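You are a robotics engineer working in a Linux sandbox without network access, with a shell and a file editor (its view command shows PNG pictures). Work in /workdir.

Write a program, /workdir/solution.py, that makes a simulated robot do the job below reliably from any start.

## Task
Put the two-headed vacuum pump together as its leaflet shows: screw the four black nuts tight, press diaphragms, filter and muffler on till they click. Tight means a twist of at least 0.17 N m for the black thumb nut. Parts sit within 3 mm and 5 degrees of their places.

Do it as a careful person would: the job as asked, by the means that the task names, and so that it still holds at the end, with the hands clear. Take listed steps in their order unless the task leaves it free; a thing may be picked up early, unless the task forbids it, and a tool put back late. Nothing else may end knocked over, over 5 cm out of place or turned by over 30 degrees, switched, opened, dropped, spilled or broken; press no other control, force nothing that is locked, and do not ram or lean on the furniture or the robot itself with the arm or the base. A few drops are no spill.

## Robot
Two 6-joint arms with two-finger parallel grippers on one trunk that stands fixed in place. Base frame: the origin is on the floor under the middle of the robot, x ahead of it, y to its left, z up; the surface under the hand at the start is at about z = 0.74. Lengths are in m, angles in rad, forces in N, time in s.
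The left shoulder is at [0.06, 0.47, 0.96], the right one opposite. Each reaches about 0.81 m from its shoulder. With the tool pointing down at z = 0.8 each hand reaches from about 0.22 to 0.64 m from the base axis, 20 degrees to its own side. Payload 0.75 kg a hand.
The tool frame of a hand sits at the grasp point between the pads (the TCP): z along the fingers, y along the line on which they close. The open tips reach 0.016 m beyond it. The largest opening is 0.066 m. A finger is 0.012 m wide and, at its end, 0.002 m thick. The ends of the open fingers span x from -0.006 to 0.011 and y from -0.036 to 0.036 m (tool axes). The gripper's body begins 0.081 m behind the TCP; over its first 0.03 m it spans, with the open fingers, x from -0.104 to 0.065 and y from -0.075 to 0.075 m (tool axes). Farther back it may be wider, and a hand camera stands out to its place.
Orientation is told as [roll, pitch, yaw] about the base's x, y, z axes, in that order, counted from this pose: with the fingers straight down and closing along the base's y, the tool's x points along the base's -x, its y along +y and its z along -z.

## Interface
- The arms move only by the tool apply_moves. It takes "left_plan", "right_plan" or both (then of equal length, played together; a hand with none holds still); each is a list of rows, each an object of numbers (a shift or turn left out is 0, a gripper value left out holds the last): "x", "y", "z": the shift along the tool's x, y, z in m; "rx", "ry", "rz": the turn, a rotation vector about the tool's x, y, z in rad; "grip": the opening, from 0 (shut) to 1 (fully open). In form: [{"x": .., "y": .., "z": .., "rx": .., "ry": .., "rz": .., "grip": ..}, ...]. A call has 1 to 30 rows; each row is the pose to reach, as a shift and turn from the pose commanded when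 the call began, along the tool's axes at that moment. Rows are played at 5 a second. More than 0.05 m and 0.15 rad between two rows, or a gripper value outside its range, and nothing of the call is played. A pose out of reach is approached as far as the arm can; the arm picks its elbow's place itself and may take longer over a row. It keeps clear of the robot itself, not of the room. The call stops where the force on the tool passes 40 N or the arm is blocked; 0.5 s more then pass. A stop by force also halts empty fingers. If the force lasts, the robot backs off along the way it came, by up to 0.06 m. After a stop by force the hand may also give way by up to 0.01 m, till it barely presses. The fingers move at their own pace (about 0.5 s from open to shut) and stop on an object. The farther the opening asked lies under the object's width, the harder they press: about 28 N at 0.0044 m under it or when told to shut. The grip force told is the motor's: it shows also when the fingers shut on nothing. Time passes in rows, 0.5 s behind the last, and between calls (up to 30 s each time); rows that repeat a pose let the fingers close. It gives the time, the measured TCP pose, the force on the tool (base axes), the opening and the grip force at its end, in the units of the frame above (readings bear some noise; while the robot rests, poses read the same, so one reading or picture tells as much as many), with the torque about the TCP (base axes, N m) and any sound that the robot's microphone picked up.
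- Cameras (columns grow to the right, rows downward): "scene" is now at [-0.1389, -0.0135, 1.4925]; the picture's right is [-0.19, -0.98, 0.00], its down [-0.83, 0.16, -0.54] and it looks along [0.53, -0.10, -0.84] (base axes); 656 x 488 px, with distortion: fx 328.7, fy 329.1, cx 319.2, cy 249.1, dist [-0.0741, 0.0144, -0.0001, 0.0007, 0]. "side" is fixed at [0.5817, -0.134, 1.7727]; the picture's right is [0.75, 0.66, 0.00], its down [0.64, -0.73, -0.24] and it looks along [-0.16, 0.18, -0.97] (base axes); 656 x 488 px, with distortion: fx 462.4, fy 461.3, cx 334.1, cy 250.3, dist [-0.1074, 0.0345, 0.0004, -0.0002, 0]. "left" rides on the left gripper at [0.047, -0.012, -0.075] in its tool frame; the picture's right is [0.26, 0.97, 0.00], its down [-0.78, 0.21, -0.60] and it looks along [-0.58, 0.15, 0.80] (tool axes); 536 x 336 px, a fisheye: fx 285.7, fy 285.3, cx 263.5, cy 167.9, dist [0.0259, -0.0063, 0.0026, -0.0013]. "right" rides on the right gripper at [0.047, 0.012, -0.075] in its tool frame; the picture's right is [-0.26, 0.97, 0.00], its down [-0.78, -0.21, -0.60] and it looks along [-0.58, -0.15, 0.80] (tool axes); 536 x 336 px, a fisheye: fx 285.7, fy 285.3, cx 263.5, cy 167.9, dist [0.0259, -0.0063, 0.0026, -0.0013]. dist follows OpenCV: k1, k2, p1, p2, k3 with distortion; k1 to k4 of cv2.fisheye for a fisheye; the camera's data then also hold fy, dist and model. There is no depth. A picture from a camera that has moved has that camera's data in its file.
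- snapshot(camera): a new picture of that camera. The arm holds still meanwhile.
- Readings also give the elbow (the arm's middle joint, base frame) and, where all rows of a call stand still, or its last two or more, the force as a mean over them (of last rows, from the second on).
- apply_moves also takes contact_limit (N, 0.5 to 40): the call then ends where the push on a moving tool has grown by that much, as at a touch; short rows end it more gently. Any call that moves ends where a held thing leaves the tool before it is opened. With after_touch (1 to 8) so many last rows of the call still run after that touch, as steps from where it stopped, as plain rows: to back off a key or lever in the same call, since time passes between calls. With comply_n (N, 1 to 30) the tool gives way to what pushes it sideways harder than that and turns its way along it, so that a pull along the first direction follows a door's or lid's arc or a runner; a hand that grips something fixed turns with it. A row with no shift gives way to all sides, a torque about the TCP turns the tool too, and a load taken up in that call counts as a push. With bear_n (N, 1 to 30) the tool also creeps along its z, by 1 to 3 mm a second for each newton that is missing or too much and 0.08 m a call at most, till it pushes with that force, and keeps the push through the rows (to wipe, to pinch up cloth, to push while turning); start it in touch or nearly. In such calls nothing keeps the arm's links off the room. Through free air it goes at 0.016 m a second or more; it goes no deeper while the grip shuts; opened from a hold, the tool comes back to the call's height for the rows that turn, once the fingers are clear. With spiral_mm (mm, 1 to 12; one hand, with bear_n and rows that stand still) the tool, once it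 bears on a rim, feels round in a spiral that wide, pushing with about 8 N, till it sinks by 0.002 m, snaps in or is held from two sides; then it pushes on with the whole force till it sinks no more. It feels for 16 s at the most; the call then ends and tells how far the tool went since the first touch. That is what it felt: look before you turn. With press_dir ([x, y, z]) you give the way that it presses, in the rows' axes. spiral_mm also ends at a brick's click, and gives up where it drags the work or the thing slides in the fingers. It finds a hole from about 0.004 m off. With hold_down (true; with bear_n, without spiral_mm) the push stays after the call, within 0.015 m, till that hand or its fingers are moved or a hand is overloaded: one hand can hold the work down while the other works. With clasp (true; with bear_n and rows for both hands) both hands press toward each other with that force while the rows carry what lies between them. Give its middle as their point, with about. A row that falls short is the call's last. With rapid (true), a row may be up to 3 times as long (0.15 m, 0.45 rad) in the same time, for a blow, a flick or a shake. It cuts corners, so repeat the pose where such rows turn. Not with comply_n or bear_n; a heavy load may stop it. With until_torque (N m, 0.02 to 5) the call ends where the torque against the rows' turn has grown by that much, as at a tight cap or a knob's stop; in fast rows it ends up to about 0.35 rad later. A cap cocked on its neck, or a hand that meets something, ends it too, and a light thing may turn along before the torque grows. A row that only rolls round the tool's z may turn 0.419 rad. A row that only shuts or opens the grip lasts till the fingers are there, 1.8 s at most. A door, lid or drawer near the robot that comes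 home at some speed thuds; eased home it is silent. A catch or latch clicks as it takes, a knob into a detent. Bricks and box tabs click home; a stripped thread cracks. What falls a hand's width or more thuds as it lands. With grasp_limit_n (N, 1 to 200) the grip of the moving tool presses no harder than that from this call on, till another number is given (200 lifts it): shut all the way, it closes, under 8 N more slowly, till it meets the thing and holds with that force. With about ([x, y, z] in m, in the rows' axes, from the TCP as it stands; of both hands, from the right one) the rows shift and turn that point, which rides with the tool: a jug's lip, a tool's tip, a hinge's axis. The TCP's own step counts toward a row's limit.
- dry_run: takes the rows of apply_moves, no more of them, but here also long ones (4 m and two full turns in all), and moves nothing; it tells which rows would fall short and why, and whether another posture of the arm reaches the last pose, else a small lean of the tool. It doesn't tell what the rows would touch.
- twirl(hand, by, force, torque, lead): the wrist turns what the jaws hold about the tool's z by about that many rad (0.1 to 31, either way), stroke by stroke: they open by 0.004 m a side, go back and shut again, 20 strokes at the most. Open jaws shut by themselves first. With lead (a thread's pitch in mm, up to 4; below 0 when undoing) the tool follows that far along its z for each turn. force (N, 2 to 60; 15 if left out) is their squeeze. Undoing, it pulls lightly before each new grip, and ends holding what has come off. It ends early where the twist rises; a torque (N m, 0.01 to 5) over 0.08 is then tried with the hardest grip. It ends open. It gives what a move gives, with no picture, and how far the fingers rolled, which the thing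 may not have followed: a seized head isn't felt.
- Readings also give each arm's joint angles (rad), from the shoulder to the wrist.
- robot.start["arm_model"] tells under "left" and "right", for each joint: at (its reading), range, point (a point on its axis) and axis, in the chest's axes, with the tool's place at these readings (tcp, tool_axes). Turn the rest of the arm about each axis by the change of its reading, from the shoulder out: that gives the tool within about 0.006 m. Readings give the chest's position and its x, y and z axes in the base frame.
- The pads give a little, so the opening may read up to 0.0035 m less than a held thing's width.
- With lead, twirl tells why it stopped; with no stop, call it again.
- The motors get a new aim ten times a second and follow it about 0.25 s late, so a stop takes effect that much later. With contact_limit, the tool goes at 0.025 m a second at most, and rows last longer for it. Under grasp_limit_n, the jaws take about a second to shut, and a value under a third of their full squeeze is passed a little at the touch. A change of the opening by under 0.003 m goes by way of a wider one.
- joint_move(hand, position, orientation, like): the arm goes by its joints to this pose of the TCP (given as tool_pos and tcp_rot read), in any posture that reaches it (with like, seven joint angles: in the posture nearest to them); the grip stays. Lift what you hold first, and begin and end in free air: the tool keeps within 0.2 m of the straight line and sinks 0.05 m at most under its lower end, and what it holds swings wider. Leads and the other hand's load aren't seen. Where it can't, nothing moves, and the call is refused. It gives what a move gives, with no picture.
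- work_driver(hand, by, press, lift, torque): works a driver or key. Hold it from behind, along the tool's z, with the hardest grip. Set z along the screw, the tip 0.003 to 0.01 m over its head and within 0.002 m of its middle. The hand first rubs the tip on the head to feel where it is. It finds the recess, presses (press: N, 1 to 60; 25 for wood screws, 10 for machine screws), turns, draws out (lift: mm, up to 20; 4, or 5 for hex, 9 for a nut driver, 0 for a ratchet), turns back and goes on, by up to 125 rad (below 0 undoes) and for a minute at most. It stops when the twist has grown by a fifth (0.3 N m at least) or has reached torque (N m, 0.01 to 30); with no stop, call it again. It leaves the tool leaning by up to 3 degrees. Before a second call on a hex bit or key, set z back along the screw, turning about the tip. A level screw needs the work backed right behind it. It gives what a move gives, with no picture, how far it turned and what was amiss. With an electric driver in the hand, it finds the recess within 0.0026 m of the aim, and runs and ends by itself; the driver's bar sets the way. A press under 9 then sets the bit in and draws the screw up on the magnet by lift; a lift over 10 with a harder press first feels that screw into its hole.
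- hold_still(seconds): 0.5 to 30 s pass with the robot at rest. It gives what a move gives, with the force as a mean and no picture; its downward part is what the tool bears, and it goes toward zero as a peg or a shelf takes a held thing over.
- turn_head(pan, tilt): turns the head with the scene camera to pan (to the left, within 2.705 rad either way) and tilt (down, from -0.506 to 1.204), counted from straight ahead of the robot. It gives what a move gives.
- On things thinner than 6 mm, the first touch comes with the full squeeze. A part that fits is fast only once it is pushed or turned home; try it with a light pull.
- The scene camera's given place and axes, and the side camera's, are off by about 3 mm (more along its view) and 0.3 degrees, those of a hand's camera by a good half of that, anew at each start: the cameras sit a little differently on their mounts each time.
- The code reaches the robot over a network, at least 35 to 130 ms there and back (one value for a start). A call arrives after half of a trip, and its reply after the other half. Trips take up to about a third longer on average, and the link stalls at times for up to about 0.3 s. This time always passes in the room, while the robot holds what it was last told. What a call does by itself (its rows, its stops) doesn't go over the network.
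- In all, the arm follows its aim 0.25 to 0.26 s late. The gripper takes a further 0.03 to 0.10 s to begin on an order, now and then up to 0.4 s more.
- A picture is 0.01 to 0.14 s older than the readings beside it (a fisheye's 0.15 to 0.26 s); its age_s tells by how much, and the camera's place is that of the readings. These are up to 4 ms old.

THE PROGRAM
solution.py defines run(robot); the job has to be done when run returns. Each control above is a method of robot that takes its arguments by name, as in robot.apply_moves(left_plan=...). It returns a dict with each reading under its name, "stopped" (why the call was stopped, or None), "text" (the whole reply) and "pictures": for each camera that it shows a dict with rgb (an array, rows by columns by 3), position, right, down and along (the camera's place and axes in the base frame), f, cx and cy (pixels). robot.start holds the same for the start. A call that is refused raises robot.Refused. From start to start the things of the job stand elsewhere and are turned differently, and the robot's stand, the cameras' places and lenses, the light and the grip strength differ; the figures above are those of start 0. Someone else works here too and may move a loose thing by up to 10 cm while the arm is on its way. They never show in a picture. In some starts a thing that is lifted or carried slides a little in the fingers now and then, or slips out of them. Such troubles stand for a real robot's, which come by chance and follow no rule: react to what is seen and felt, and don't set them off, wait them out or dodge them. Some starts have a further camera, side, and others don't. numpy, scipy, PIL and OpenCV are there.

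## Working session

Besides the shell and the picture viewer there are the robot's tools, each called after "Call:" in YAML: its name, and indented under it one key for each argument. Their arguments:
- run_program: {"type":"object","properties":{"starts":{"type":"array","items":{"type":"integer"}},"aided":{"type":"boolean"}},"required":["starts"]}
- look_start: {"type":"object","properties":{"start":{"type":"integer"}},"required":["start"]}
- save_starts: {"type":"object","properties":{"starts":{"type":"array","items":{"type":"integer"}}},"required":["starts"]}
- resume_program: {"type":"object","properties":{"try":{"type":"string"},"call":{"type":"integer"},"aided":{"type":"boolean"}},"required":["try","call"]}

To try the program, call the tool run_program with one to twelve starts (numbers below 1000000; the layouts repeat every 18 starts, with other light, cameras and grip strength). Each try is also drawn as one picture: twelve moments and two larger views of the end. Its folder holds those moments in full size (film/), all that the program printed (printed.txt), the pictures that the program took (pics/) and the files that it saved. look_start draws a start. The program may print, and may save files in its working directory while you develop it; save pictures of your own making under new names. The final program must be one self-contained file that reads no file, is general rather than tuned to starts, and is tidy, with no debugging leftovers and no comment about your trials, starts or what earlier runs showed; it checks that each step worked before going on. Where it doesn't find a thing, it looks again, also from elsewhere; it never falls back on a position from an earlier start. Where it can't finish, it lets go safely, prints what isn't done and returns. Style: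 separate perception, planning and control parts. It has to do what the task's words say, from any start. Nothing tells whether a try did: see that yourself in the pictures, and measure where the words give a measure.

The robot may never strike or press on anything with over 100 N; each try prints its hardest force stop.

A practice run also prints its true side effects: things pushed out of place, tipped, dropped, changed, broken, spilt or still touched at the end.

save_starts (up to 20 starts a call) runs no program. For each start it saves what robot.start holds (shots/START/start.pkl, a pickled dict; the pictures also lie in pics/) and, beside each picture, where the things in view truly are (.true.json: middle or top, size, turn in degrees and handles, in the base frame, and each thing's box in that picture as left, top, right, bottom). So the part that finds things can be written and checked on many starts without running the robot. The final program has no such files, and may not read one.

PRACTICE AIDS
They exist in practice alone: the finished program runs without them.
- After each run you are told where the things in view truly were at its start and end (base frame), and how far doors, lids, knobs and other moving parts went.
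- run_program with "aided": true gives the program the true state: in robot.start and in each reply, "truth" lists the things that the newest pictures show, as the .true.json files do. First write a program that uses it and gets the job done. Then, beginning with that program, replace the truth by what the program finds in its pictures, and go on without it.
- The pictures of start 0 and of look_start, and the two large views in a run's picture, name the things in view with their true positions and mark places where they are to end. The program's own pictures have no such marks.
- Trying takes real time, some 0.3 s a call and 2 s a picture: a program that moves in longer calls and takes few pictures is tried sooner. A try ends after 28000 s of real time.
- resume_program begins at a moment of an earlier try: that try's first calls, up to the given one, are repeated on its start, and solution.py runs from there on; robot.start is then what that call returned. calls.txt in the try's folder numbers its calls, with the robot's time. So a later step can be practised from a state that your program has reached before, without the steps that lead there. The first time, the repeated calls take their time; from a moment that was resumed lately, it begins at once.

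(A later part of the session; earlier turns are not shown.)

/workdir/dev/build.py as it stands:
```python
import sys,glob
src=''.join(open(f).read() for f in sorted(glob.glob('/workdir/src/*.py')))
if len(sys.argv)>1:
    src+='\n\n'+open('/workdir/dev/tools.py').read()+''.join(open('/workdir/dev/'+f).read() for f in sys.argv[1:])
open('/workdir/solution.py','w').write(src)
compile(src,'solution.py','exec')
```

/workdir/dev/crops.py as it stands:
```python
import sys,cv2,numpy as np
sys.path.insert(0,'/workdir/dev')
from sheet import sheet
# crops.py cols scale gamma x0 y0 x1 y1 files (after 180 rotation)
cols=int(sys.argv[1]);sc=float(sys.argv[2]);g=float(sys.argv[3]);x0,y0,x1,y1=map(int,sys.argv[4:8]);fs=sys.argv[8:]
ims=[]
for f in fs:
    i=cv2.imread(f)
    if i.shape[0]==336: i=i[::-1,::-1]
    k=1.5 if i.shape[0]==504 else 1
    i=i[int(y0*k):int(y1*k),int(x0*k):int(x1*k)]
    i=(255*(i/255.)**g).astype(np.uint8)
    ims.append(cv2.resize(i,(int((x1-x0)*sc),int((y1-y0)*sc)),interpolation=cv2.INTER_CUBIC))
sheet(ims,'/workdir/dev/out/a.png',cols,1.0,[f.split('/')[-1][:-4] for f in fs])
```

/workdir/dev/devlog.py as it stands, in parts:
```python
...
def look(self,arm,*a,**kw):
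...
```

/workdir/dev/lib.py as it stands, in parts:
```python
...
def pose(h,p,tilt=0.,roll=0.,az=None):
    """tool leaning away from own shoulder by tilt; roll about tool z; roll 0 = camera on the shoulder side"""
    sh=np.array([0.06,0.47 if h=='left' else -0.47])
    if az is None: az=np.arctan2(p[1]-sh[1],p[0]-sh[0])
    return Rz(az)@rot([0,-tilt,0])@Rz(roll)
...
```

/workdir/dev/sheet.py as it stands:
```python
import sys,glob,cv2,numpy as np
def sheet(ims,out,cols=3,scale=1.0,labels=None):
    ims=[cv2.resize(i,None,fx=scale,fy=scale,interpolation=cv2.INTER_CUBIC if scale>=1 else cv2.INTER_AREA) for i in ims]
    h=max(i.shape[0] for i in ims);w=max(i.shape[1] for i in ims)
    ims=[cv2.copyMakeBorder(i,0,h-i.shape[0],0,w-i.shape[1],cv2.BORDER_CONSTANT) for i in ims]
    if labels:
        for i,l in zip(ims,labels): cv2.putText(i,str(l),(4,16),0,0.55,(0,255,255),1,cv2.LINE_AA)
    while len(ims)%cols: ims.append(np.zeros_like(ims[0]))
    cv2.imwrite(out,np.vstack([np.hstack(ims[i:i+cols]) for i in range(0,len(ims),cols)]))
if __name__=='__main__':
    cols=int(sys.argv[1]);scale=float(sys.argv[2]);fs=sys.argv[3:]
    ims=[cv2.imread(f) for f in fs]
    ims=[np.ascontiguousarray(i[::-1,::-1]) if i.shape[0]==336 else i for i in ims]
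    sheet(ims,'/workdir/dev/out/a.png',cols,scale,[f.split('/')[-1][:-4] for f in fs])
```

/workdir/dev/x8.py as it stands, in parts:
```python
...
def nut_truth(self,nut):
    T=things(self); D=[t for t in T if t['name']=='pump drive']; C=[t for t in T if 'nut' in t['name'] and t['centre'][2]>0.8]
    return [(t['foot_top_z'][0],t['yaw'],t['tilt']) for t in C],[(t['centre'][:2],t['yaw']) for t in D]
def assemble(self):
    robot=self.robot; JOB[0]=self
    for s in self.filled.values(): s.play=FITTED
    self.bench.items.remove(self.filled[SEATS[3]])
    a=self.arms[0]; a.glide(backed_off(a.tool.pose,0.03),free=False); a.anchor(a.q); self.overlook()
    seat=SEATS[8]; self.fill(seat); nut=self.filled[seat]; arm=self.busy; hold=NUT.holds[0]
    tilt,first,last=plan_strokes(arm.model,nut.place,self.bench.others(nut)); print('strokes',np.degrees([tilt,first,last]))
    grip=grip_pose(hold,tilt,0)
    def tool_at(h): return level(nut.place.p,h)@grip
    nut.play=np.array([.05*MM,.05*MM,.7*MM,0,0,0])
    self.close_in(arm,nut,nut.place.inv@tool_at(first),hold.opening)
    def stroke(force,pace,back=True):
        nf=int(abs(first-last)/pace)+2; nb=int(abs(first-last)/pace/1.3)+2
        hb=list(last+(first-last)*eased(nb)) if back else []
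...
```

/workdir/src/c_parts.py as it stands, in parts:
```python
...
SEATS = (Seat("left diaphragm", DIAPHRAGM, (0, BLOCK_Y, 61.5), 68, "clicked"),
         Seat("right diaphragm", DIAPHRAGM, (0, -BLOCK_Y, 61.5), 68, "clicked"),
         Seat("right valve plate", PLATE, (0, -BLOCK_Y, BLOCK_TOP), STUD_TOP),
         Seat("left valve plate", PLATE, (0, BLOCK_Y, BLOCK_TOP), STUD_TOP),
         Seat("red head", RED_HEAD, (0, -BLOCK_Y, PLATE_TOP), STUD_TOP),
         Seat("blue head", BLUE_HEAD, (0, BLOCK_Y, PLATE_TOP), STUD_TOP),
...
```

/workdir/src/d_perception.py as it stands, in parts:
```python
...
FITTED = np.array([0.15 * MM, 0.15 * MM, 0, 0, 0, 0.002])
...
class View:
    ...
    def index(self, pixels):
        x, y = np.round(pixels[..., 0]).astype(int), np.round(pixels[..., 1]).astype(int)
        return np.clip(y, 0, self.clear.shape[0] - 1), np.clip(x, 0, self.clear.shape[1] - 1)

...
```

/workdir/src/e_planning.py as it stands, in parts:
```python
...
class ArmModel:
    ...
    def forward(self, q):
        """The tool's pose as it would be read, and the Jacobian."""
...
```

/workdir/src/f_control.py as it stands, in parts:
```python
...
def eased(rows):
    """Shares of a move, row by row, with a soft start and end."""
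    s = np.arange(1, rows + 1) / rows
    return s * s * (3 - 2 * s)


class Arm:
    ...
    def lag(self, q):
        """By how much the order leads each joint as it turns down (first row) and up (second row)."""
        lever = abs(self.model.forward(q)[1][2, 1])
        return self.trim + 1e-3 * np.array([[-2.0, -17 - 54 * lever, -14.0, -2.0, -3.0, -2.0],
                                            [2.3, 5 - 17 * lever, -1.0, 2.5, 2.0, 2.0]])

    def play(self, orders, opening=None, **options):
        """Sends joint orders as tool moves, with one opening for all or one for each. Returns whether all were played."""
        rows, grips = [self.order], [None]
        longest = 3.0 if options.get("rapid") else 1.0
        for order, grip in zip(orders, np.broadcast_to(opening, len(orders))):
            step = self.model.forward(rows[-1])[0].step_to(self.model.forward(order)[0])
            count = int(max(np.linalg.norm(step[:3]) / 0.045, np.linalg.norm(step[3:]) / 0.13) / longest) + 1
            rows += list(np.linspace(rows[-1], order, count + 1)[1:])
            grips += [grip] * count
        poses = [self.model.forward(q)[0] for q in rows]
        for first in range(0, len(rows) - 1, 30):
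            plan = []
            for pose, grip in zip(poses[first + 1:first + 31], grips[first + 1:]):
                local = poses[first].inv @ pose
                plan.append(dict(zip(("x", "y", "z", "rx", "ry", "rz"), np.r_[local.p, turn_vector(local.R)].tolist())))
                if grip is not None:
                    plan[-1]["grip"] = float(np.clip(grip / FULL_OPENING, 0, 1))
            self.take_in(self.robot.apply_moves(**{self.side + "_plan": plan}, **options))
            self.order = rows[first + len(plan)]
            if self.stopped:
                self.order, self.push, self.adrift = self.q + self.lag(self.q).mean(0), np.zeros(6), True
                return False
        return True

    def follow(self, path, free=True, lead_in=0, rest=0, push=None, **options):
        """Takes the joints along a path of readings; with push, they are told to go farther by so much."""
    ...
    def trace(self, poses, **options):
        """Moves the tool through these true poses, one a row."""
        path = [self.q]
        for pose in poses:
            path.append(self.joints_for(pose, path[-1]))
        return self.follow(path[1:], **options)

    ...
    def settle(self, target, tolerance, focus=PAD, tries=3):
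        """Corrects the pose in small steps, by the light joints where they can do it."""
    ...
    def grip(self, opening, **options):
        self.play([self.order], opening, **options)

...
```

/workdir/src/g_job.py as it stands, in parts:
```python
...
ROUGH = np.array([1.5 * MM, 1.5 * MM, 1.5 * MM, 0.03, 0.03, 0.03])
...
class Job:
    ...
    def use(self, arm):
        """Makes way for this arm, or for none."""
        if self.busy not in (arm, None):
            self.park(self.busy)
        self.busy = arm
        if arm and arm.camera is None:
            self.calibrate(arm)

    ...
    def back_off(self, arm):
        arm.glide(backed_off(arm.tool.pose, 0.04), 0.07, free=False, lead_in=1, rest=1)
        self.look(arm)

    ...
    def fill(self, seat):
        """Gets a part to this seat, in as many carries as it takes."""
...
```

View /workdir/dev/out/a.png

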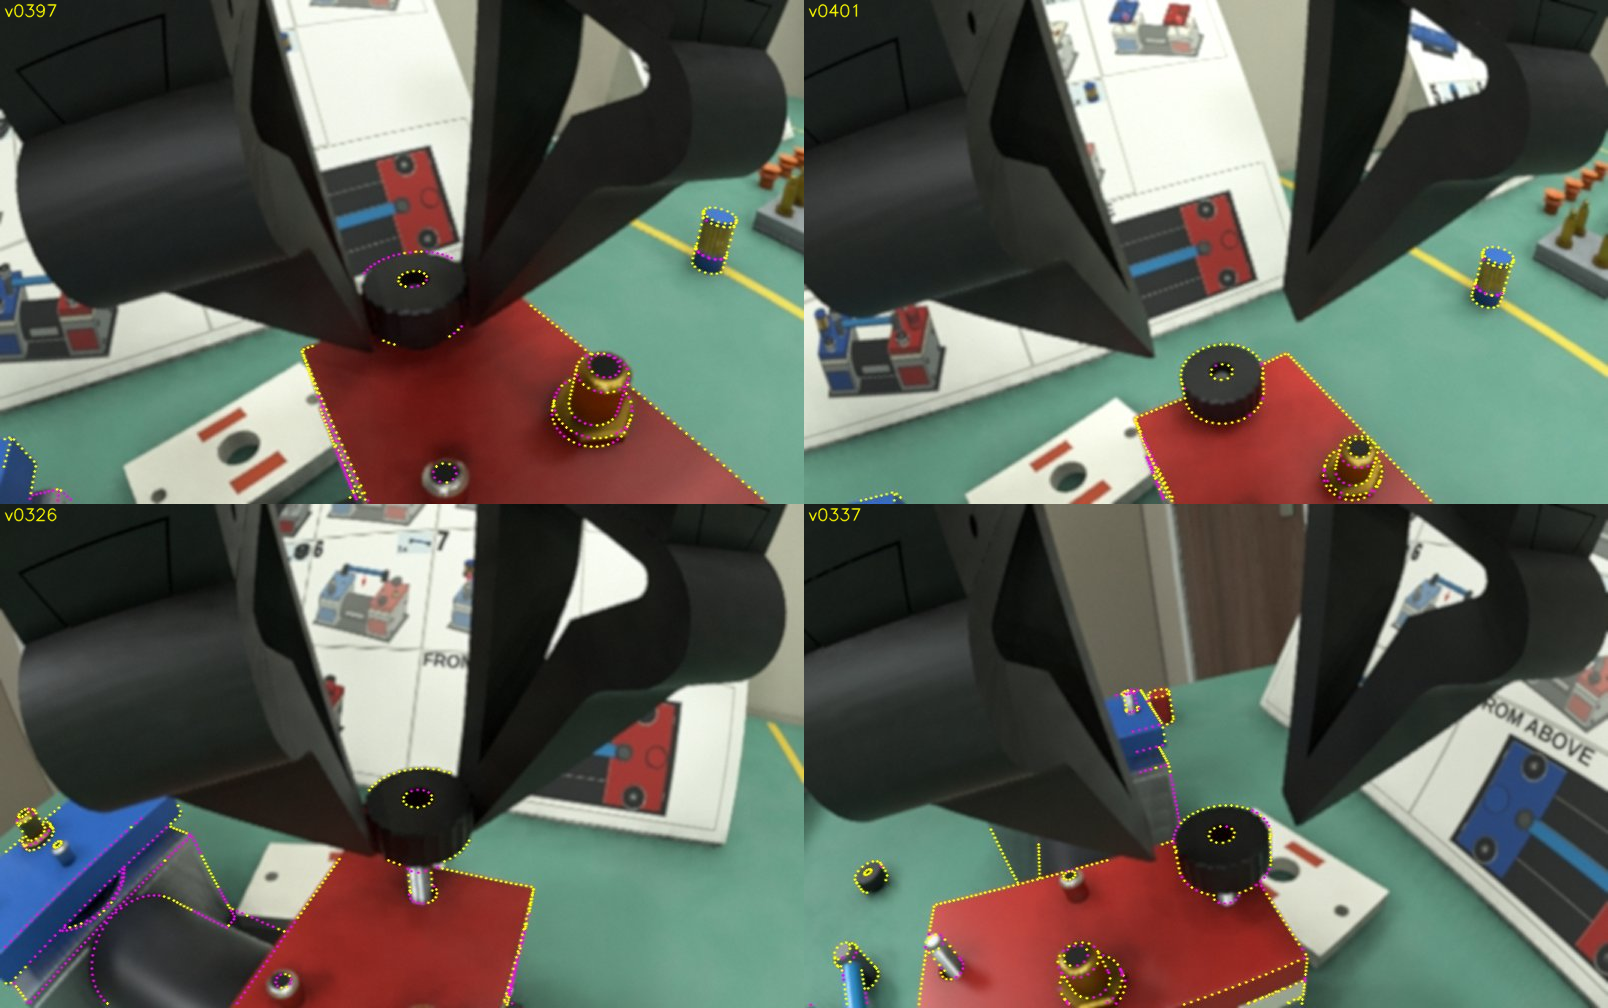

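```bash
cd /workdir
python3 - <<'E'
def sub(f,a,b,n=1):
    s=open(f).read(); assert s.count(a)>=1,(f,a); open(f,'w').write(s.replace(a,b) if n==0 else s.replace(a,b,n))
sub('src/f_control.py','self.order, self.push, self.adrift = self.q + self.lag(self.q).mean(0), np.zeros(6), True','self.order, self.push, self.adrift = self.q + np.clip(0, *self.lag(self.q)), np.zeros(6), True')
s=open('dev/x8.py').read()
s=s.replace('seat=SEATS[8]','seat=SEATS[9]')
a=s.index('    stall=0')
s=s[:a]+'''    total=0; k=0
    while total*0.94<6.05*2*np.pi:
        stroke(13,0.3,k>0); k+=1; total+=abs(first-last)
        if k%5==1: self.look(arm); print('      ',nut_truth(self,nut),nut.pose.p*1e3)
    self.look(arm); print('      ',nut_truth(self,nut),nut.pose.p*1e3)
    mid=(first+last)/2; h=last
    for lim in (0.1,0.15,0.2,0.25,0.3,0.4,None,None):
        arm.grip(hold.opening)
        arm.trace([tool_at(h+(mid+0.5-h)*s) for s in eased(8)],free=False,rapid=True); self.look(arm)
        arm.settle(tool_at(mid+0.5),ROUGH)
        arm.grip(0.0); w0=arm.wrench.copy()
        opt={'until_torque':lim} if lim else {}
        ok=arm.trace([tool_at(mid+0.5-1.0*s) for s in np.arange(1,15)/14],free=False,**opt)
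        h=np.arctan2(-arm.tool.pose.R[0,1],arm.tool.pose.R[1,1])
        tau=arm.model.forward(arm.q)[1].T@arm.wrench
        self.look(arm); print('PROBE',lim,'ran' if ok else 'STOPPED','turned',np.degrees(mid+0.5-h).round(),'sq',arm.squeeze,arm.opening,'Tz',w0[5],arm.wrench[5],'roll',tau[5].round(2),nut_truth(self,nut))
    arm.follow([arm.q]*2,free=False); arm.grip(hold.opening); self.back_off(arm); nut.play=FITTED
    for seat in SEATS[10:]:
        try: self.fill(seat); self.filled[seat].play=FITTED
        except Trouble as t: print('TROUBLE',t); break
    self.use(None)
Job.assemble=assemble
'''
open('dev/x9.py','w').write(s)
E
python3 dev/build.py devlog.py x9.py
```

```text
(no output)
```

Call:
resume_program:
  try: "014_start1"
  call: 305
  aided: true

```text
start 1: the program ran to its end; ended at 783 s after 258 calls; force stops 0; side effects: none; picture: runs/019_start1/film.png
truly, at the start (base frame, m): valve plate middle [0.532, 0.132, 0.745], turned -92.0 degrees; blue pump head middle [0.51, -0.309, 0.752], turned -103.0 degrees; valve plate middle [0.535, -0.211, 0.745], turned -70.0 degrees; red pump head middle [0.534, 0.237, 0.752], turned -82.0 degrees; link pipe middle [0.405, -0.034, 0.753], turned -84.0 degrees; pump diaphragm middle [0.668, 0.112, 0.747], turned -74.0 degrees; black thumb nut middle [0.366, 0.068, 0.747], turned -98.0 degrees; black thumb nut middle [0.439, 0.155, 0.747], turned -99.0 degrees; pump diaphragm middle [0.65, -0.146, 0.747], turned -109.0 degrees; black thumb nut middle [0.353, -0.056, 0.747], turned -96.0 degrees; black thumb nut middle [0.325, -0.123, 0.747], turned -89.0 degrees; inlet filter middle [0.616, -0.333, 0.76], turned -118.0 degrees; exhaust muffler middle [0.625, 0.212,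 0.755], turned -84.0 degrees; pump drive middle [0.54, -0.025, 0.79], turned -90.0 degrees
truly, at the end (base frame, m): valve plate middle [0.629, -0.031, 0.749], turned -159.0 degrees; blue pump head middle [0.539, 0.043, 0.828], turned -91.0 degrees; valve plate middle [0.536, -0.097, 0.811], turned -91.0 degrees; red pump head middle [0.536, -0.097, 0.828], turned -91.0 degrees; link pipe middle [0.537, -0.026, 0.841], turned 88.0 degrees; black thumb nut middle [0.366, 0.068, 0.747], turned -98.0 degrees; black thumb nut middle [0.439, 0.155, 0.747], turned -99.0 degrees; black thumb nut middle [0.353, -0.056, 0.747], turned -96.0 degrees; black thumb nut middle [0.497, -0.095, 0.835], turned -137.0 degrees; inlet filter middle [0.539, 0.059, 0.851], turned -131.0 degrees; exhaust muffler middle [0.536, -0.112, 0.848], turned -122.0 degrees; ejector silencer middle [0.43, -0.575, 0.754], turned -90.0 degrees; cup stem middle [0.56, -0.445, 0.769], turned 90.0 degrees; cup stem middle [0.56, -0.485, 0.769], turned 90.0 degrees; cup stem middle [0.6, -0.445, 0.769], turned 90.0 degrees; stem rack middle [0.58, -0.465, 0.749], turned -90.0 degrees
 0.3 -0.2  0.2 -0.1  0.1] 
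 look v0507 t696.2 l jump [ 0.2  0.1 -0.1  0.1  0.   0. ] driv27:0.7
 look v0511 t699.6 l jump [ 0.3  0.  -0.  -0.   0.   0. ] 
 look v0514 t702.1 l jump [ 0.1  0.2 -0.1  0.1 -0.   0. ] driv26:0.7 muff50:0.8 | grip [ 6.8  0.  29.1] at [ 85.2 243.4  18.6  -0.8  -0.5   8.5] TRUE [ 85. 242.  18.] yaw 7 tilt 0
 look v0518 t708.5 l jump [-0.   0.2  0.3  0.1 -0.1 -0. ] muff57:0.8 | grip [ 6.8 -0.  29.6] at [-219.8   27.4   14.8    1.     3.4  -22.9] TRUE [-218.   24.   14.] yaw -24 tilt 1
 look v0523 t714.2 l jump [-0.2  0.2 -0.3 -0.  -0.  -0. ] driv134:0.7
== CHECKPOINT 523 t714.2 cpu32 wall675 exhaust muffler: exhaust muffler from [326.  -1.] R cost 0 tilt 8 hold 0 to [ 541. -115.  830.]
 look v0527 t725.8 r jump [ 0.  -0.2 -0.2 -0.1 -0.1  0. ] driv86:0.7
 look v0529 t727.4 r jump [ 0.1  0.1 -0.2  0.  -0.1  0.1] driv42:0.6
 look v0532 t729.7 r jump [ 0.  -0.1 -0.2  0.  -0.1 -0. ] 
 look v0535 t732.3 r jump [-0.2 -0.  -0.   0.   0.   0. ] muff52:0.8 | grip [ 5.6 -0.  28.4] at [-218.3   25.    15.6   -0.1    0.7  -23.4] TRUE [-217.   23.   15.] yaw -25 tilt 0
 look v0538 t736.8 r jump [ 0.5 -0.4 -0.1  0.2  0.1 -0. ] head173:0.7 muff60:0.7 | grip [ 5.9 -0.1 29.7] at [ -0.7 -86.8 114.3  -3.9   3.8 -36. ] TRUE [ -0. -86. 116.] yaw -33 tilt 0
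 look v0540 t739.3 r jump [ 0.   0.2 -0.3  0.  -0.1  0.1] muff60:0.6 | grip [ 5.8 -0.1 29.8] at [  1.4 -84.9 106.5   0.2  -0.2 -35.8] TRUE [ -1. -85. 107.] yaw -33 tilt 6
    settle c543 False [ -1.2 -86.7 101.9] F [-20. -14.  -2.]
    press c545 3 [  1.2 -85.1 100.9] F [13. 10. -1.]
    feel_round c546 0.0015 [  0.6 -85.6 100.7] F [16. 10.  1.]
    feel_round c547 0.003 [ -0.5 -86.3 101.5] F [10.  6. -0.]
 look v0550 t760.3 r jump [ 0.1 -0.1  0.2  0.  -0.1  0. ] muff58:0.7 | grip [ 5.7  0.1 30. ] at [ -1.3 -86.8 109.8   0.1   0.2 -35.9] TRUE [ -2. -87. 110.] yaw -33 tilt 6
 look v0552 t762.2 r jump [-0.1 -0.1  0.1 -0.   0.   0. ] muff60:0.7 | grip [ 5.7 -0.  30. ] at [  0.6 -86.2 105.7  -0.   -0.  -35.9] TRUE [ -0. -86. 106.] yaw -33 tilt 6
    settle c552 True [  0.6 -86.2 105.7] F [-11.  -8.   2.]
    press c554 3 [  1.4 -85.   99.4] F [-3. -3.  7.]
    feel_round c555 0.0015 [ -0.3 -86.   94.6] F [-16. -12.   0.]
   ! call 558 t=775.1 None ['heard: snap']
   ! call 560 t=777.1 None ['heard: pop']
 look v0562 t778.6 r jump [ 0.2  0.1 -0.5  0.1 -0.   0. ] head33:0.6 muff78:0.3 | grip  at [  0.  -86.3  90.2   0.    0.  -36. ] TRUE [ -0. -86.  92.] yaw -31 tilt 0
END calls 563 t 782.6 cpu 36.05312383
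```

```bash
cd /workdir; grep -v overlook runs/019_start1/printed.txt | sed -e 's/ jump \[[^]]*\]//' -e 's/; the commanded pose.*//' | cut -c1-210 | awk '/ look/&&!/grip/{next} {print}' | head -90
```

```text
== CHECKPOINT 309 t361.9 cpu2 wall7 near right nut: black thumb nut from [ 328. -126.] R cost 1 tilt 8 hold 0 to [504. -98. 828.]
 look v0321 t375.4 r driv104:0.6 nut50:0.9 | grip [ 5.7 -0.1 20.8] at [-215.6  -98.6   15.1    1.8    1.7  136.7] TRUE [-215. -100.   16.] yaw 1 tilt 0
 look v0324 t379.5 r nut47:0.8 | grip [ 5.7 -0.2 20.9] at [-39.4 -72.  114.7   0.5   0.3 119.9] TRUE [-40. -73. 115.] yaw -8 tilt 1
 look v0326 t381.6 r nut49:0.9 | grip [ 5.7 -0.2 21. ] at [-39.9 -70.9 103.2   0.1   0.4 119.8] TRUE [-40. -72. 104.] yaw -8 tilt 2
    settle c329 True [-39.4 -69.8 104.1] F [12.  9. -5.]
    press c331 3 [-39.2 -70.1  94.4] F [4. 2. 5.]
 look v0335 t391.1 r nut61:0.7 | grip  at [-39.8 -70.1  93.2   0.    0.1 120.1] TRUE [-39. -71.  94.] yaw -8 tilt 0
strokes [  8.   111.98 -32.02]
STROKE c342 f13 p0.3 dt3.6 wall7.9 w22.8 sq6.9 tau [-0.11  0.07  1.26 -0.01] Tz 0.02 miss [ 0.1 -0.9  4.1 -0.   0.  -0.4]
       ([(0.834, 134.0, 0)], [([0.539, -0.024], -90.0)]) [-39.8  -70.08  93.25]
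STROKE c344 f13 p0.3 dt6.0 wall11.6 w23.5 sq9.7 tau [ 0.    0.22  4.71 -0.01] Tz 0.04 miss [ 0.7 -0.6  2.7 -0.  -0.3 -0.3]
STROKE c345 f13 p0.3 dt5.8 wall10.4 w23.2 sq9.2 tau [-0.23  0.11  4.45 -0.02] Tz 0.05 miss [ 1.  -0.6  2.4 -0.1 -0.1 -0.3]
STROKE c346 f13 p0.3 dt5.8 wall10.9 w23.0 sq6.5 tau [-0.43  0.01  4.78 -0.03] Tz 0.05 miss [-0.1 -0.1  2.  -0.2  0.  -0.4]
STROKE c347 f13 p0.3 dt5.6 wall10.2 w23.6 sq9.1 tau [ 0.03  0.19  4.59 -0.04] Tz 0.07 miss [ 1.  -0.6  1.8 -0.2  0.  -0.4]
STROKE c348 f13 p0.3 dt5.9 wall9.8 w23.4 sq9.1 tau [-0.68  0.02  4.79 -0.02] Tz 0.05 miss [ 0.  -0.   1.9  0.1 -0.  -0.1]
       ([(0.832, 150.0, 0)], [([0.539, -0.025], -90.0)]) [-39.8  -70.08  91.8 ]
STROKE c350 f13 p0.3 dt6.2 wall11.9 w23.1 sq6.1 tau [-0.22  0.08  4.73  0.  ] Tz 0.02 miss [ 0.5 -0.7  2.8 -0.1 -0.3 -0.4]
STROKE c351 f13 p0.3 dt5.6 wall10.5 w23.4 sq8.9 tau [0.11 0.28 4.59 0.01] Tz 0.02 miss [-0.2 -0.4  1.5 -0.1 -0.  -0.1]
STROKE c352 f13 p0.3 dt5.8 wall11.3 w23.3 sq9.1 tau [-0.58  0.01  4.82  0.01] Tz 0.02 miss [ 0.8 -0.7  1.9 -0.1 -0.2 -0.4]
STROKE c353 f13 p0.3 dt5.4 wall10.1 w22.9 sq7.1 tau [-0.23  0.17  4.54 -0.02] Tz 0.05 miss [ 0.9 -0.7  2.4 -0.1  0.  -0.3]
STROKE c354 f13 p0.3 dt5.7 wall12.2 w23.1 sq9.3 tau [-0.17  0.1   4.4  -0.03] Tz 0.06 miss [ 0.4 -0.3  2.1 -0.1 -0.  -0.1]
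       ([(0.83, 173.0, 0)], [([0.539, -0.025], -90.0)]) [-39.81 -70.07  90.66]
STROKE c356 f13 p0.3 dt5.8 wall12.2 w22.9 sq8.6 tau [-0.42  0.11  4.05  0.  ] Tz 0.03 miss [ 0.7 -0.8  2.5 -0.1 -0.1 -0.2]
STROKE c357 f13 p0.3 dt5.4 wall10.3 w23.1 sq6.5 tau [-0.09  0.14  3.24 -0.02] Tz 0.05 miss [ 1.2 -0.7  2.1 -0.2 -0.1 -0.3]
STROKE c358 f13 p0.3 dt5.6 wall11.4 w23.1 sq9.6 tau [-0.38  0.    4.54 -0.01] Tz 0.04 miss [ 0.5 -0.2  2.  -0.1  0.1 -0.3]
STROKE c359 f13 p0.3 dt5.8 wall13.7 w23.1 sq9.2 tau [-0.38  0.05  4.67 -0.03] Tz 0.06 miss [ 0.5 -0.3  2.9  0.1 -0.2 -0.3]
STROKE c360 f13 p0.3 dt5.8 wall10.8 w23.2 sq7.5 tau [-0.19  0.06  5.   -0.1 ] Tz 0.12 miss [ 1.3 -0.9  3.4  0.2 -0.4 -0.6]
       ([(0.828, -106.0, 0)], [([0.539, -0.025], -90.0)]) [-39.81 -70.06  88.93]
STROKE c362 f13 p0.3 dt6.0 wall9.2 w23.3 sq8.7 tau [-0.4   0.06  4.67 -0.04] Tz 0.06 miss [ 1.8 -1.2  3.7  0.1 -0.4 -0.3]
       ([(0.828, -111.0, 0)], [([0.539, -0.025], -90.0)]) [-39.82 -70.06  87.88]
   ! call 371 t=507.3 stopped in row 3 (right hand): the torque grew by the amount asked
PROBE 0.1 STOPPED turned 3.0 sq 33.1 0.0227 Tz -0.04 -0.23 roll 0.2 ([(0.828, -112.0, 0)], [([0.539, -0.025], -90.0)])
   ! call 380 t=516.1 stopped in row 3 (right hand): the torque grew by the amount asked
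PROBE 0.15 STOPPED turned 2.0 sq 33.1 0.023 Tz -0.09 -0.22 roll 0.13 ([(0.828, -113.0, 0)], [([0.539, -0.025], -90.0)])
PROBE 0.2 ran turned 55.0 sq 33.3 0.0222 Tz 0.05 0.26 roll -0.24 ([(0.828, -132.0, 0)], [([0.539, -0.025], -90.0)])
   ! call 398 t=538.1 stopped in row 4 (right hand): the torque grew by the amount asked
PROBE 0.25 STOPPED turned 9.0 sq 32.8 0.0224 Tz -0.12 -0.15 roll 0.12 ([(0.828, -133.0, 0)], [([0.539, -0.025], -90.0)])
   ! call 407 t=548.1 stopped in row 4 (right hand): the torque grew by the amount asked
PROBE 0.3 STOPPED turned 11.0 sq 32.9 0.0223 Tz 0.06 -0.12 roll 0.16 ([(0.828, -133.0, 0)], [([0.539, -0.025], -90.0)])
PROBE 0.4 ran turned 55.0 sq 33.2 0.023 Tz -0.09 0.23 roll -0.21 ([(0.828, -134.0, 0)], [([0.539, -0.025], -90.0)])
PROBE None ran turned 55.0 sq 32.8 0.0224 Tz -0.06 0.35 roll -0.34 ([(0.828, -135.0, 0)], [([0.539, -0.025], -90.0)])
PROBE None ran turned 56.0 sq 33.0 0.0198 Tz 0.04 0.2 roll -0.18 ([(0.828, -137.0, 0)], [([0.538, -0.026], -91.0)])
== CHECKPOINT 439 t587.5 cpu19 wall514 link pipe: link pipe from [403. -69.] R cost 10 tilt 32 hold 0 to [543. -28. 828.]
 look v0451 t601.5 r driv243:0.3 plat56:0.7 pipe137:0.7 | grip [11.2 -0.5 24.2] at [-140.2  -42.5   14.4   -1.6   -0.7 -158.2] TRUE [-139.  -43.   13.] yaw 22 tilt 3
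 look v0456 t612.4 r driv136:0.4 head101:0.7 pipe136:0.7 | grip [11.5 -0.2 23.6] at [  0.   -0.8 112.9  -0.3   0.4   0.1] TRUE [  1.   0. 111.] yaw -179 tilt 2
 look v0458 t614.6 r driv156:0.6 head73:0.4 pipe137:0.7 | grip [11.6 -0.1 23.5] at [  1.6  -0.2 101.9  -0.4  -0.2   0.1] TRUE [  2.   0. 100.] yaw -179 tilt 3
    settle c459 True [  0.4  -0.1 100.4] F [2. 1. 3.]
    press c461 3 [ 2.5  0.1 97.5] F [ 2.  2. -4.]
    feel_round c462 0.0015 [ 4.5 -4.2 98.5] F [12.  7. -2.]
    feel_round c463 0.003 [ 7.1 -8.7 95.4] F [22. 13. -0.]
 look v0466 t634.4 r driv153:0.6 head79:0.4 pipe138:0.3 | grip [11.6 -0.1 23.5] at [ -0.5  -0.4 103.5  -0.4   0.1   0.1] TRUE [-0.  1. 97.] yaw -179 tilt 5
 look v0468 t636.2 r driv160:0.7 head61:0.3 pipe137:0.7 | grip [11.4 -0.  23.2] at [-0.1  0.6 98.2  0.5 -0.  -0.1] TRUE [-0.  1. 96.] yaw -180 tilt 3
    settle c469 True [-0.4  0.3 97.7] F [12.  8.  4.]
    press c471 3 [ 2.3  1.4 96.8] F [ 2.  1. 10.]
    feel_round c472 0.0015 [ 2.3 -0.2 93. ] F [2. 1. 7.]
 look v0477 t651.9 r driv150:0.6 pipe117:0.1 | grip  at [ 0.  0. 88.  0.  0.  0.] TRUE [ 3.  0. 87.] yaw -179 tilt 7
== CHECKPOINT 477 t651.9 cpu23 wall601 inlet filter: inlet filter from [ 622. -336.] R cost 8 tilt 40 hold 0 to [545.  58. 830.]
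 look v0487 t663.7 r filt156:0.7 | grip [20.5  0.1 32.9] at [  83.5 -308.    15.7   -1.1    0.8  169.1] 
 look v0491 t670.6 r filt156:0.7 pipe84:0.1 | grip [20.5  0.  33.1] at [  0.7  88.2 116.7  -0.4  -0.5 155.9] TRUE [  0.  89. 115.] yaw -40 tilt 1
 look v0493 t672.5 r driv32:0.4 head148:0.6 filt156:0.8 pipe127:0.1 | grip [20.5  0.  33.1] at [ -0.1  87.5 104.3  -0.3  -0.3 156.1] TRUE [ -1.  88. 103.] yaw -40 tilt 0
    settle c495 True [  0.1  86.7 103. ] F [-0.  1.  4.]
    press c497 3 [-1.1 84.4 94.2] F [3. 4. 5.]
   ! call 498 t=678.4 None ['heard: snap']
 look v0502 t681.9 r filt143:0.8 pipe82:0.6 | grip  at [  0.1  86.1  91.8  -0.1  -0.5 156. ] TRUE [-0. 85. 91.] yaw -40 tilt 0
== CHECKPOINT 502 t681.9 cpu29 wall641 exhaust muffler: exhaust muffler from [632. 209.] L cost 7 tilt 12 hold 0 to [325.   0. 740.]
 look v0514 t702.1 l driv26:0.7 muff50:0.8 | grip [ 6.8  0.  29.1] at [ 85.2 243.4  18.6  -0.8  -0.5   8.5] TRUE [ 85. 242.  18.] yaw 7 tilt 0
 look v0518 t708.5 l muff57:0.8 | grip [ 6.8 -0.  29.6] at [-219.8   27.4   14.8    1.     3.4  -22.9] TRUE [-218.   24.   14.] yaw -24 tilt 1
== CHECKPOINT 523 t714.2 cpu32 wall675 exhaust muffler: exhaust muffler from [326.  -1.] R cost 0 tilt 8 hold 0 to [ 541. -115.  830.]
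 look v0535 t732.3 r muff52:0.8 | grip [ 5.6 -0.  28.4] at [-218.3   25.    15.6   -0.1    0.7  -23.4] TRUE [-217.   23.   15.] yaw -25 tilt 0
 look v0538 t736.8 r head173:0.7 muff60:0.7 | grip [ 5.9 -0.1 29.7] at [ -0.7 -86.8 114.3  -3.9   3.8 -36. ] TRUE [ -0. -86. 116.] yaw -33 tilt 0
 look v0540 t739.3 r muff60:0.6 | grip [ 5.8 -0.1 29.8] at [  1.4 -84.9 106.5   0.2  -0.2 -35.8] TRUE [ -1. -85. 107.] yaw -33 tilt 6
    settle c543 False [ -1.2 -86.7 101.9] F [-20. -14.  -2.]
    press c545 3 [  1.2 -85.1 100.9] F [13. 10. -1.]
    feel_round c546 0.0015 [  0.6 -85.6 100.7] F [16. 10.  1.]
    feel_round c547 0.003 [ -0.5 -86.3 101.5] F [10.  6. -0.]
 look v0550 t760.3 r muff58:0.7 | grip [ 5.7  0.1 30. ] at [ -1.3 -86.8 109.8   0.1   0.2 -35.9] TRUE [ -2. -87. 110.] yaw -33 tilt 6
 look v0552 t762.2 r muff60:0.7 | grip [ 5.7 -0.  30. ] at [  0.6 -86.2 105.7  -0.   -0.  -35.9] TRUE [ -0. -86. 106.] yaw -33 tilt 6
    settle c552 True [  0.6 -86.2 105.7] F [-11.  -8.   2.]
    press c554 3 [  1.4 -85.   99.4] F [-3. -3.  7.]
    feel_round c555 0.0015 [ -0.3 -86.   94.6] F [-16. -12.   0.]
   ! call 558 t=775.1 None ['heard: snap']
   ! call 560 t=777.1 None ['heard: pop']
 look v0562 t778.6 r head33:0.6 muff78:0.3 | grip  at [  0.  -86.3  90.2   0.    0.  -36. ] TRUE [ -0. -86.  92.] yaw -31 tilt 0
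END calls 563 t 782.6 cpu 36.05312383
```

View /workdir/runs/019_start1/film.png

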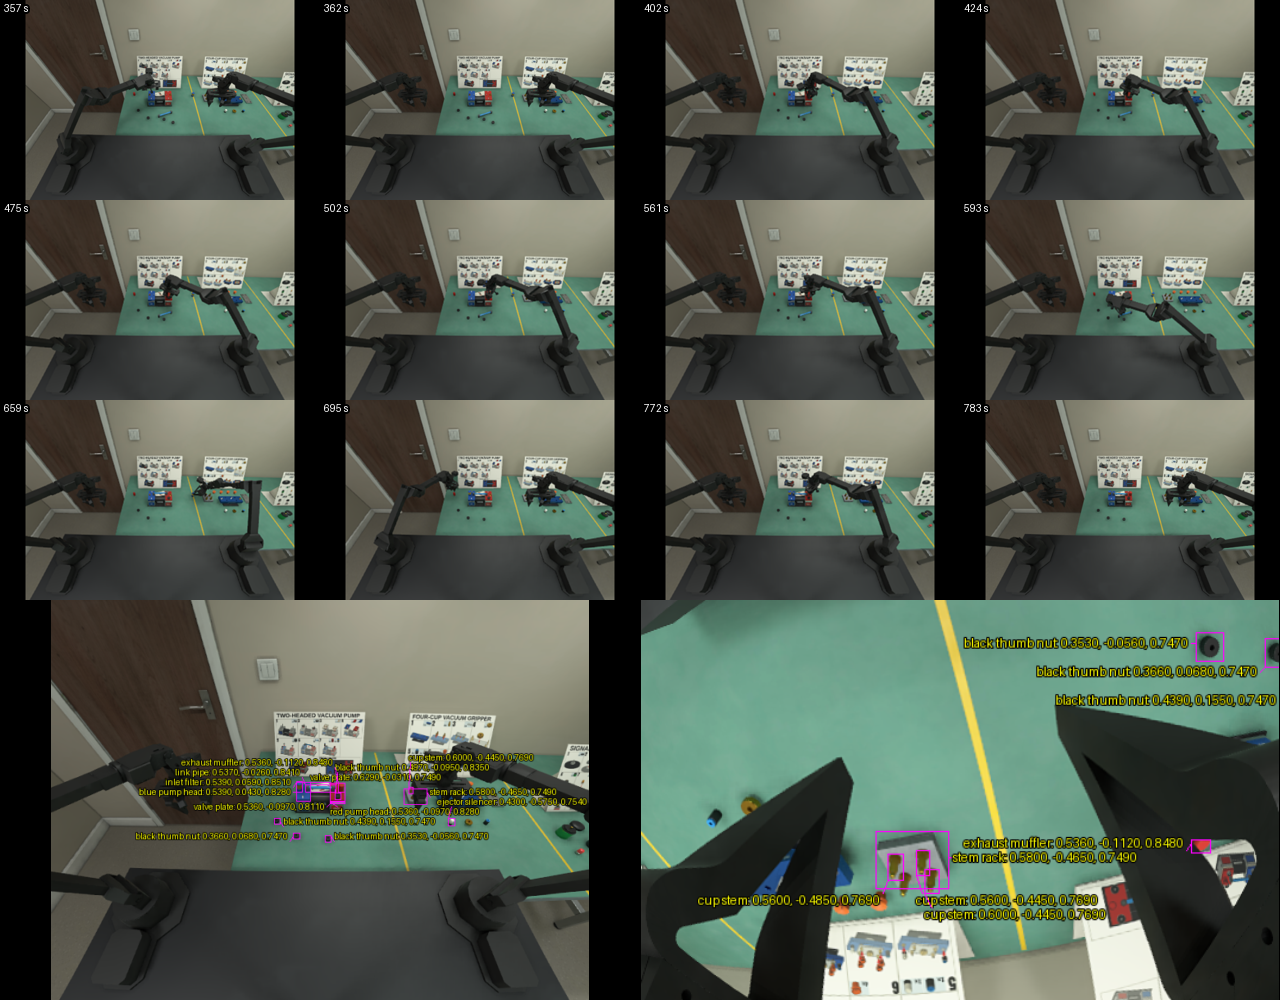

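```bash
cd /workdir/runs/019_start1; python3 ../../dev/sheet.py 3 0.66 v0451.jpg v0458.jpg v0466.jpg v0468.jpg v0477.jpg v0493.jpg v0540.jpg v0552.jpg v0562.jpg
```

```text
(no output)
```

View /workdir/dev/out/a.png

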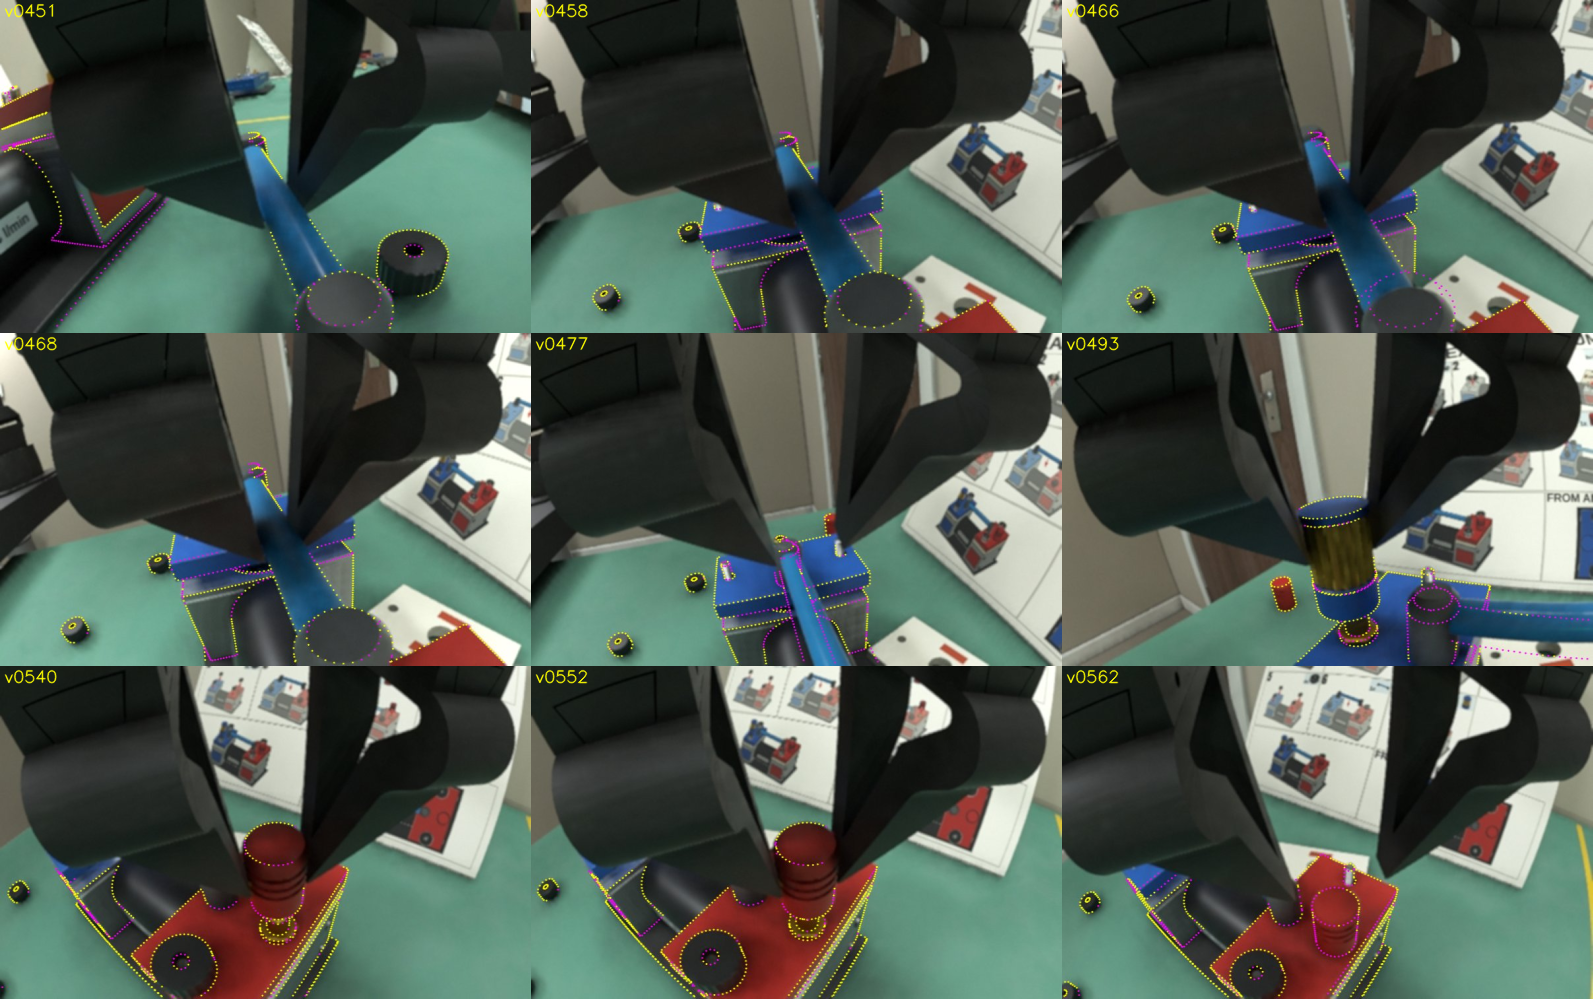

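```bash
cd /workdir/runs/019_start1; ls pics | grep png | tail -22 | tr '\n' ' '; ls film; python3 ../../dev/sheet.py 2 1.0 v0491.jpg v0502.jpg v0523.jpg v0527.jpg; cat ../../start0/pics/000_scene.json | head -c 1500; ls ../../start0/pics ../../shots/0/pics
```

```text
530_right.png 533_right.png 536_right.png 539_right.png 543_right.png 545_right.png 554_right.png 558_left.png 560_left.png 564_left.png 567_left.png 571_left.png 576_left.png 580_right.png 582_right.png 585_right.png 589_right.png 592_right.png 594_right.png 604_right.png 606_right.png 617_right.png 00_357s.png
01_362s.png
02_402s.png
03_424s.png
04_475s.png
05_502s.png
06_561s.png
07_593s.png
08_659s.png
09_695s.png
10_772s.png
11_783s.png
{"position": [-0.1389, -0.0135, 1.4925], "right": [-0.1947, -0.9809, 0.0], "down": [-0.8274, 0.1642, -0.5371], "along": [0.5269, -0.1046, -0.8435], "f": 328.7, "cx": 319.2, "cy": 249.1, "fy": 329.1, "dist": [-0.0741, 0.0144, -0.0001, 0.0007, 0], "model": "radial", "age_s": 0.023}../../shots/0/pics:
000_left.json
000_left.png
000_left.true.json
000_right.json
000_right.png
000_right.true.json
000_scene.json
000_scene.png
000_scene.true.json
000_side.json
000_side.png
000_side.true.json

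../../start0/pics:
000_left.json
000_left.png
000_right.json
000_right.png
000_scene.json
000_scene.png
000_side.json
000_side.png
```

View /workdir/dev/out/a.png

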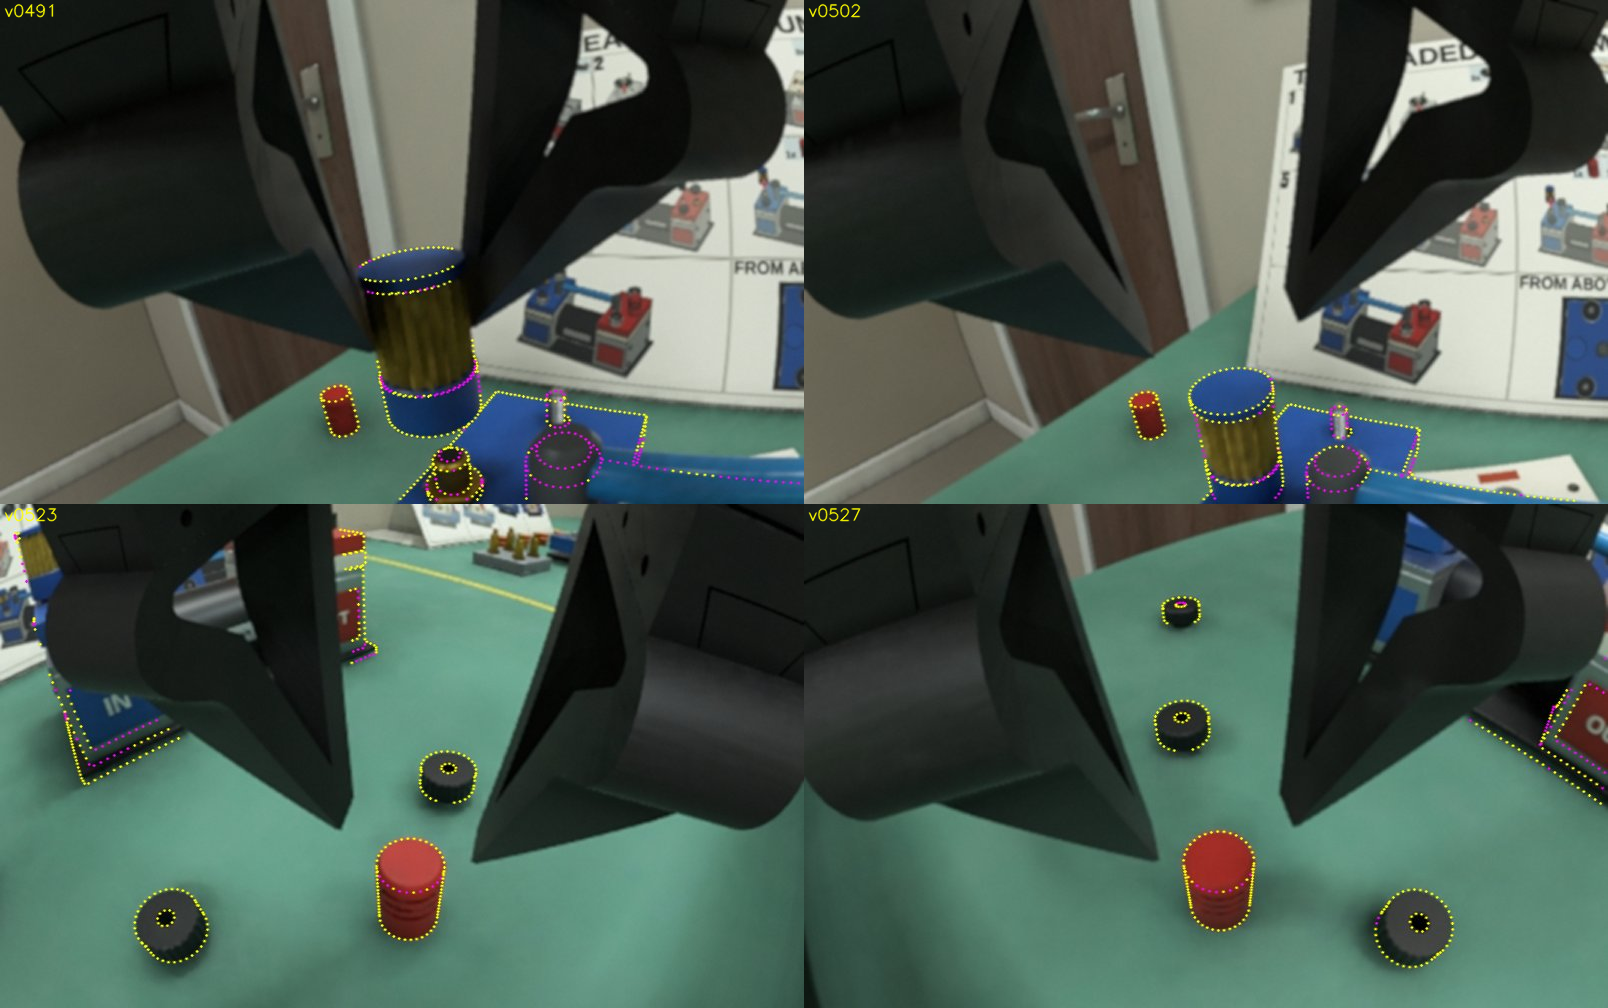

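```bash
cd /workdir/runs/019_start1; python3 ../../dev/crops.py 3 3.2 0.7 190 130 350 320 pics/567_left.png pics/585_right.png pics/589_right.png pics/594_right.png pics/617_right.png pics/545_right.png
```

```text
(no output)
```

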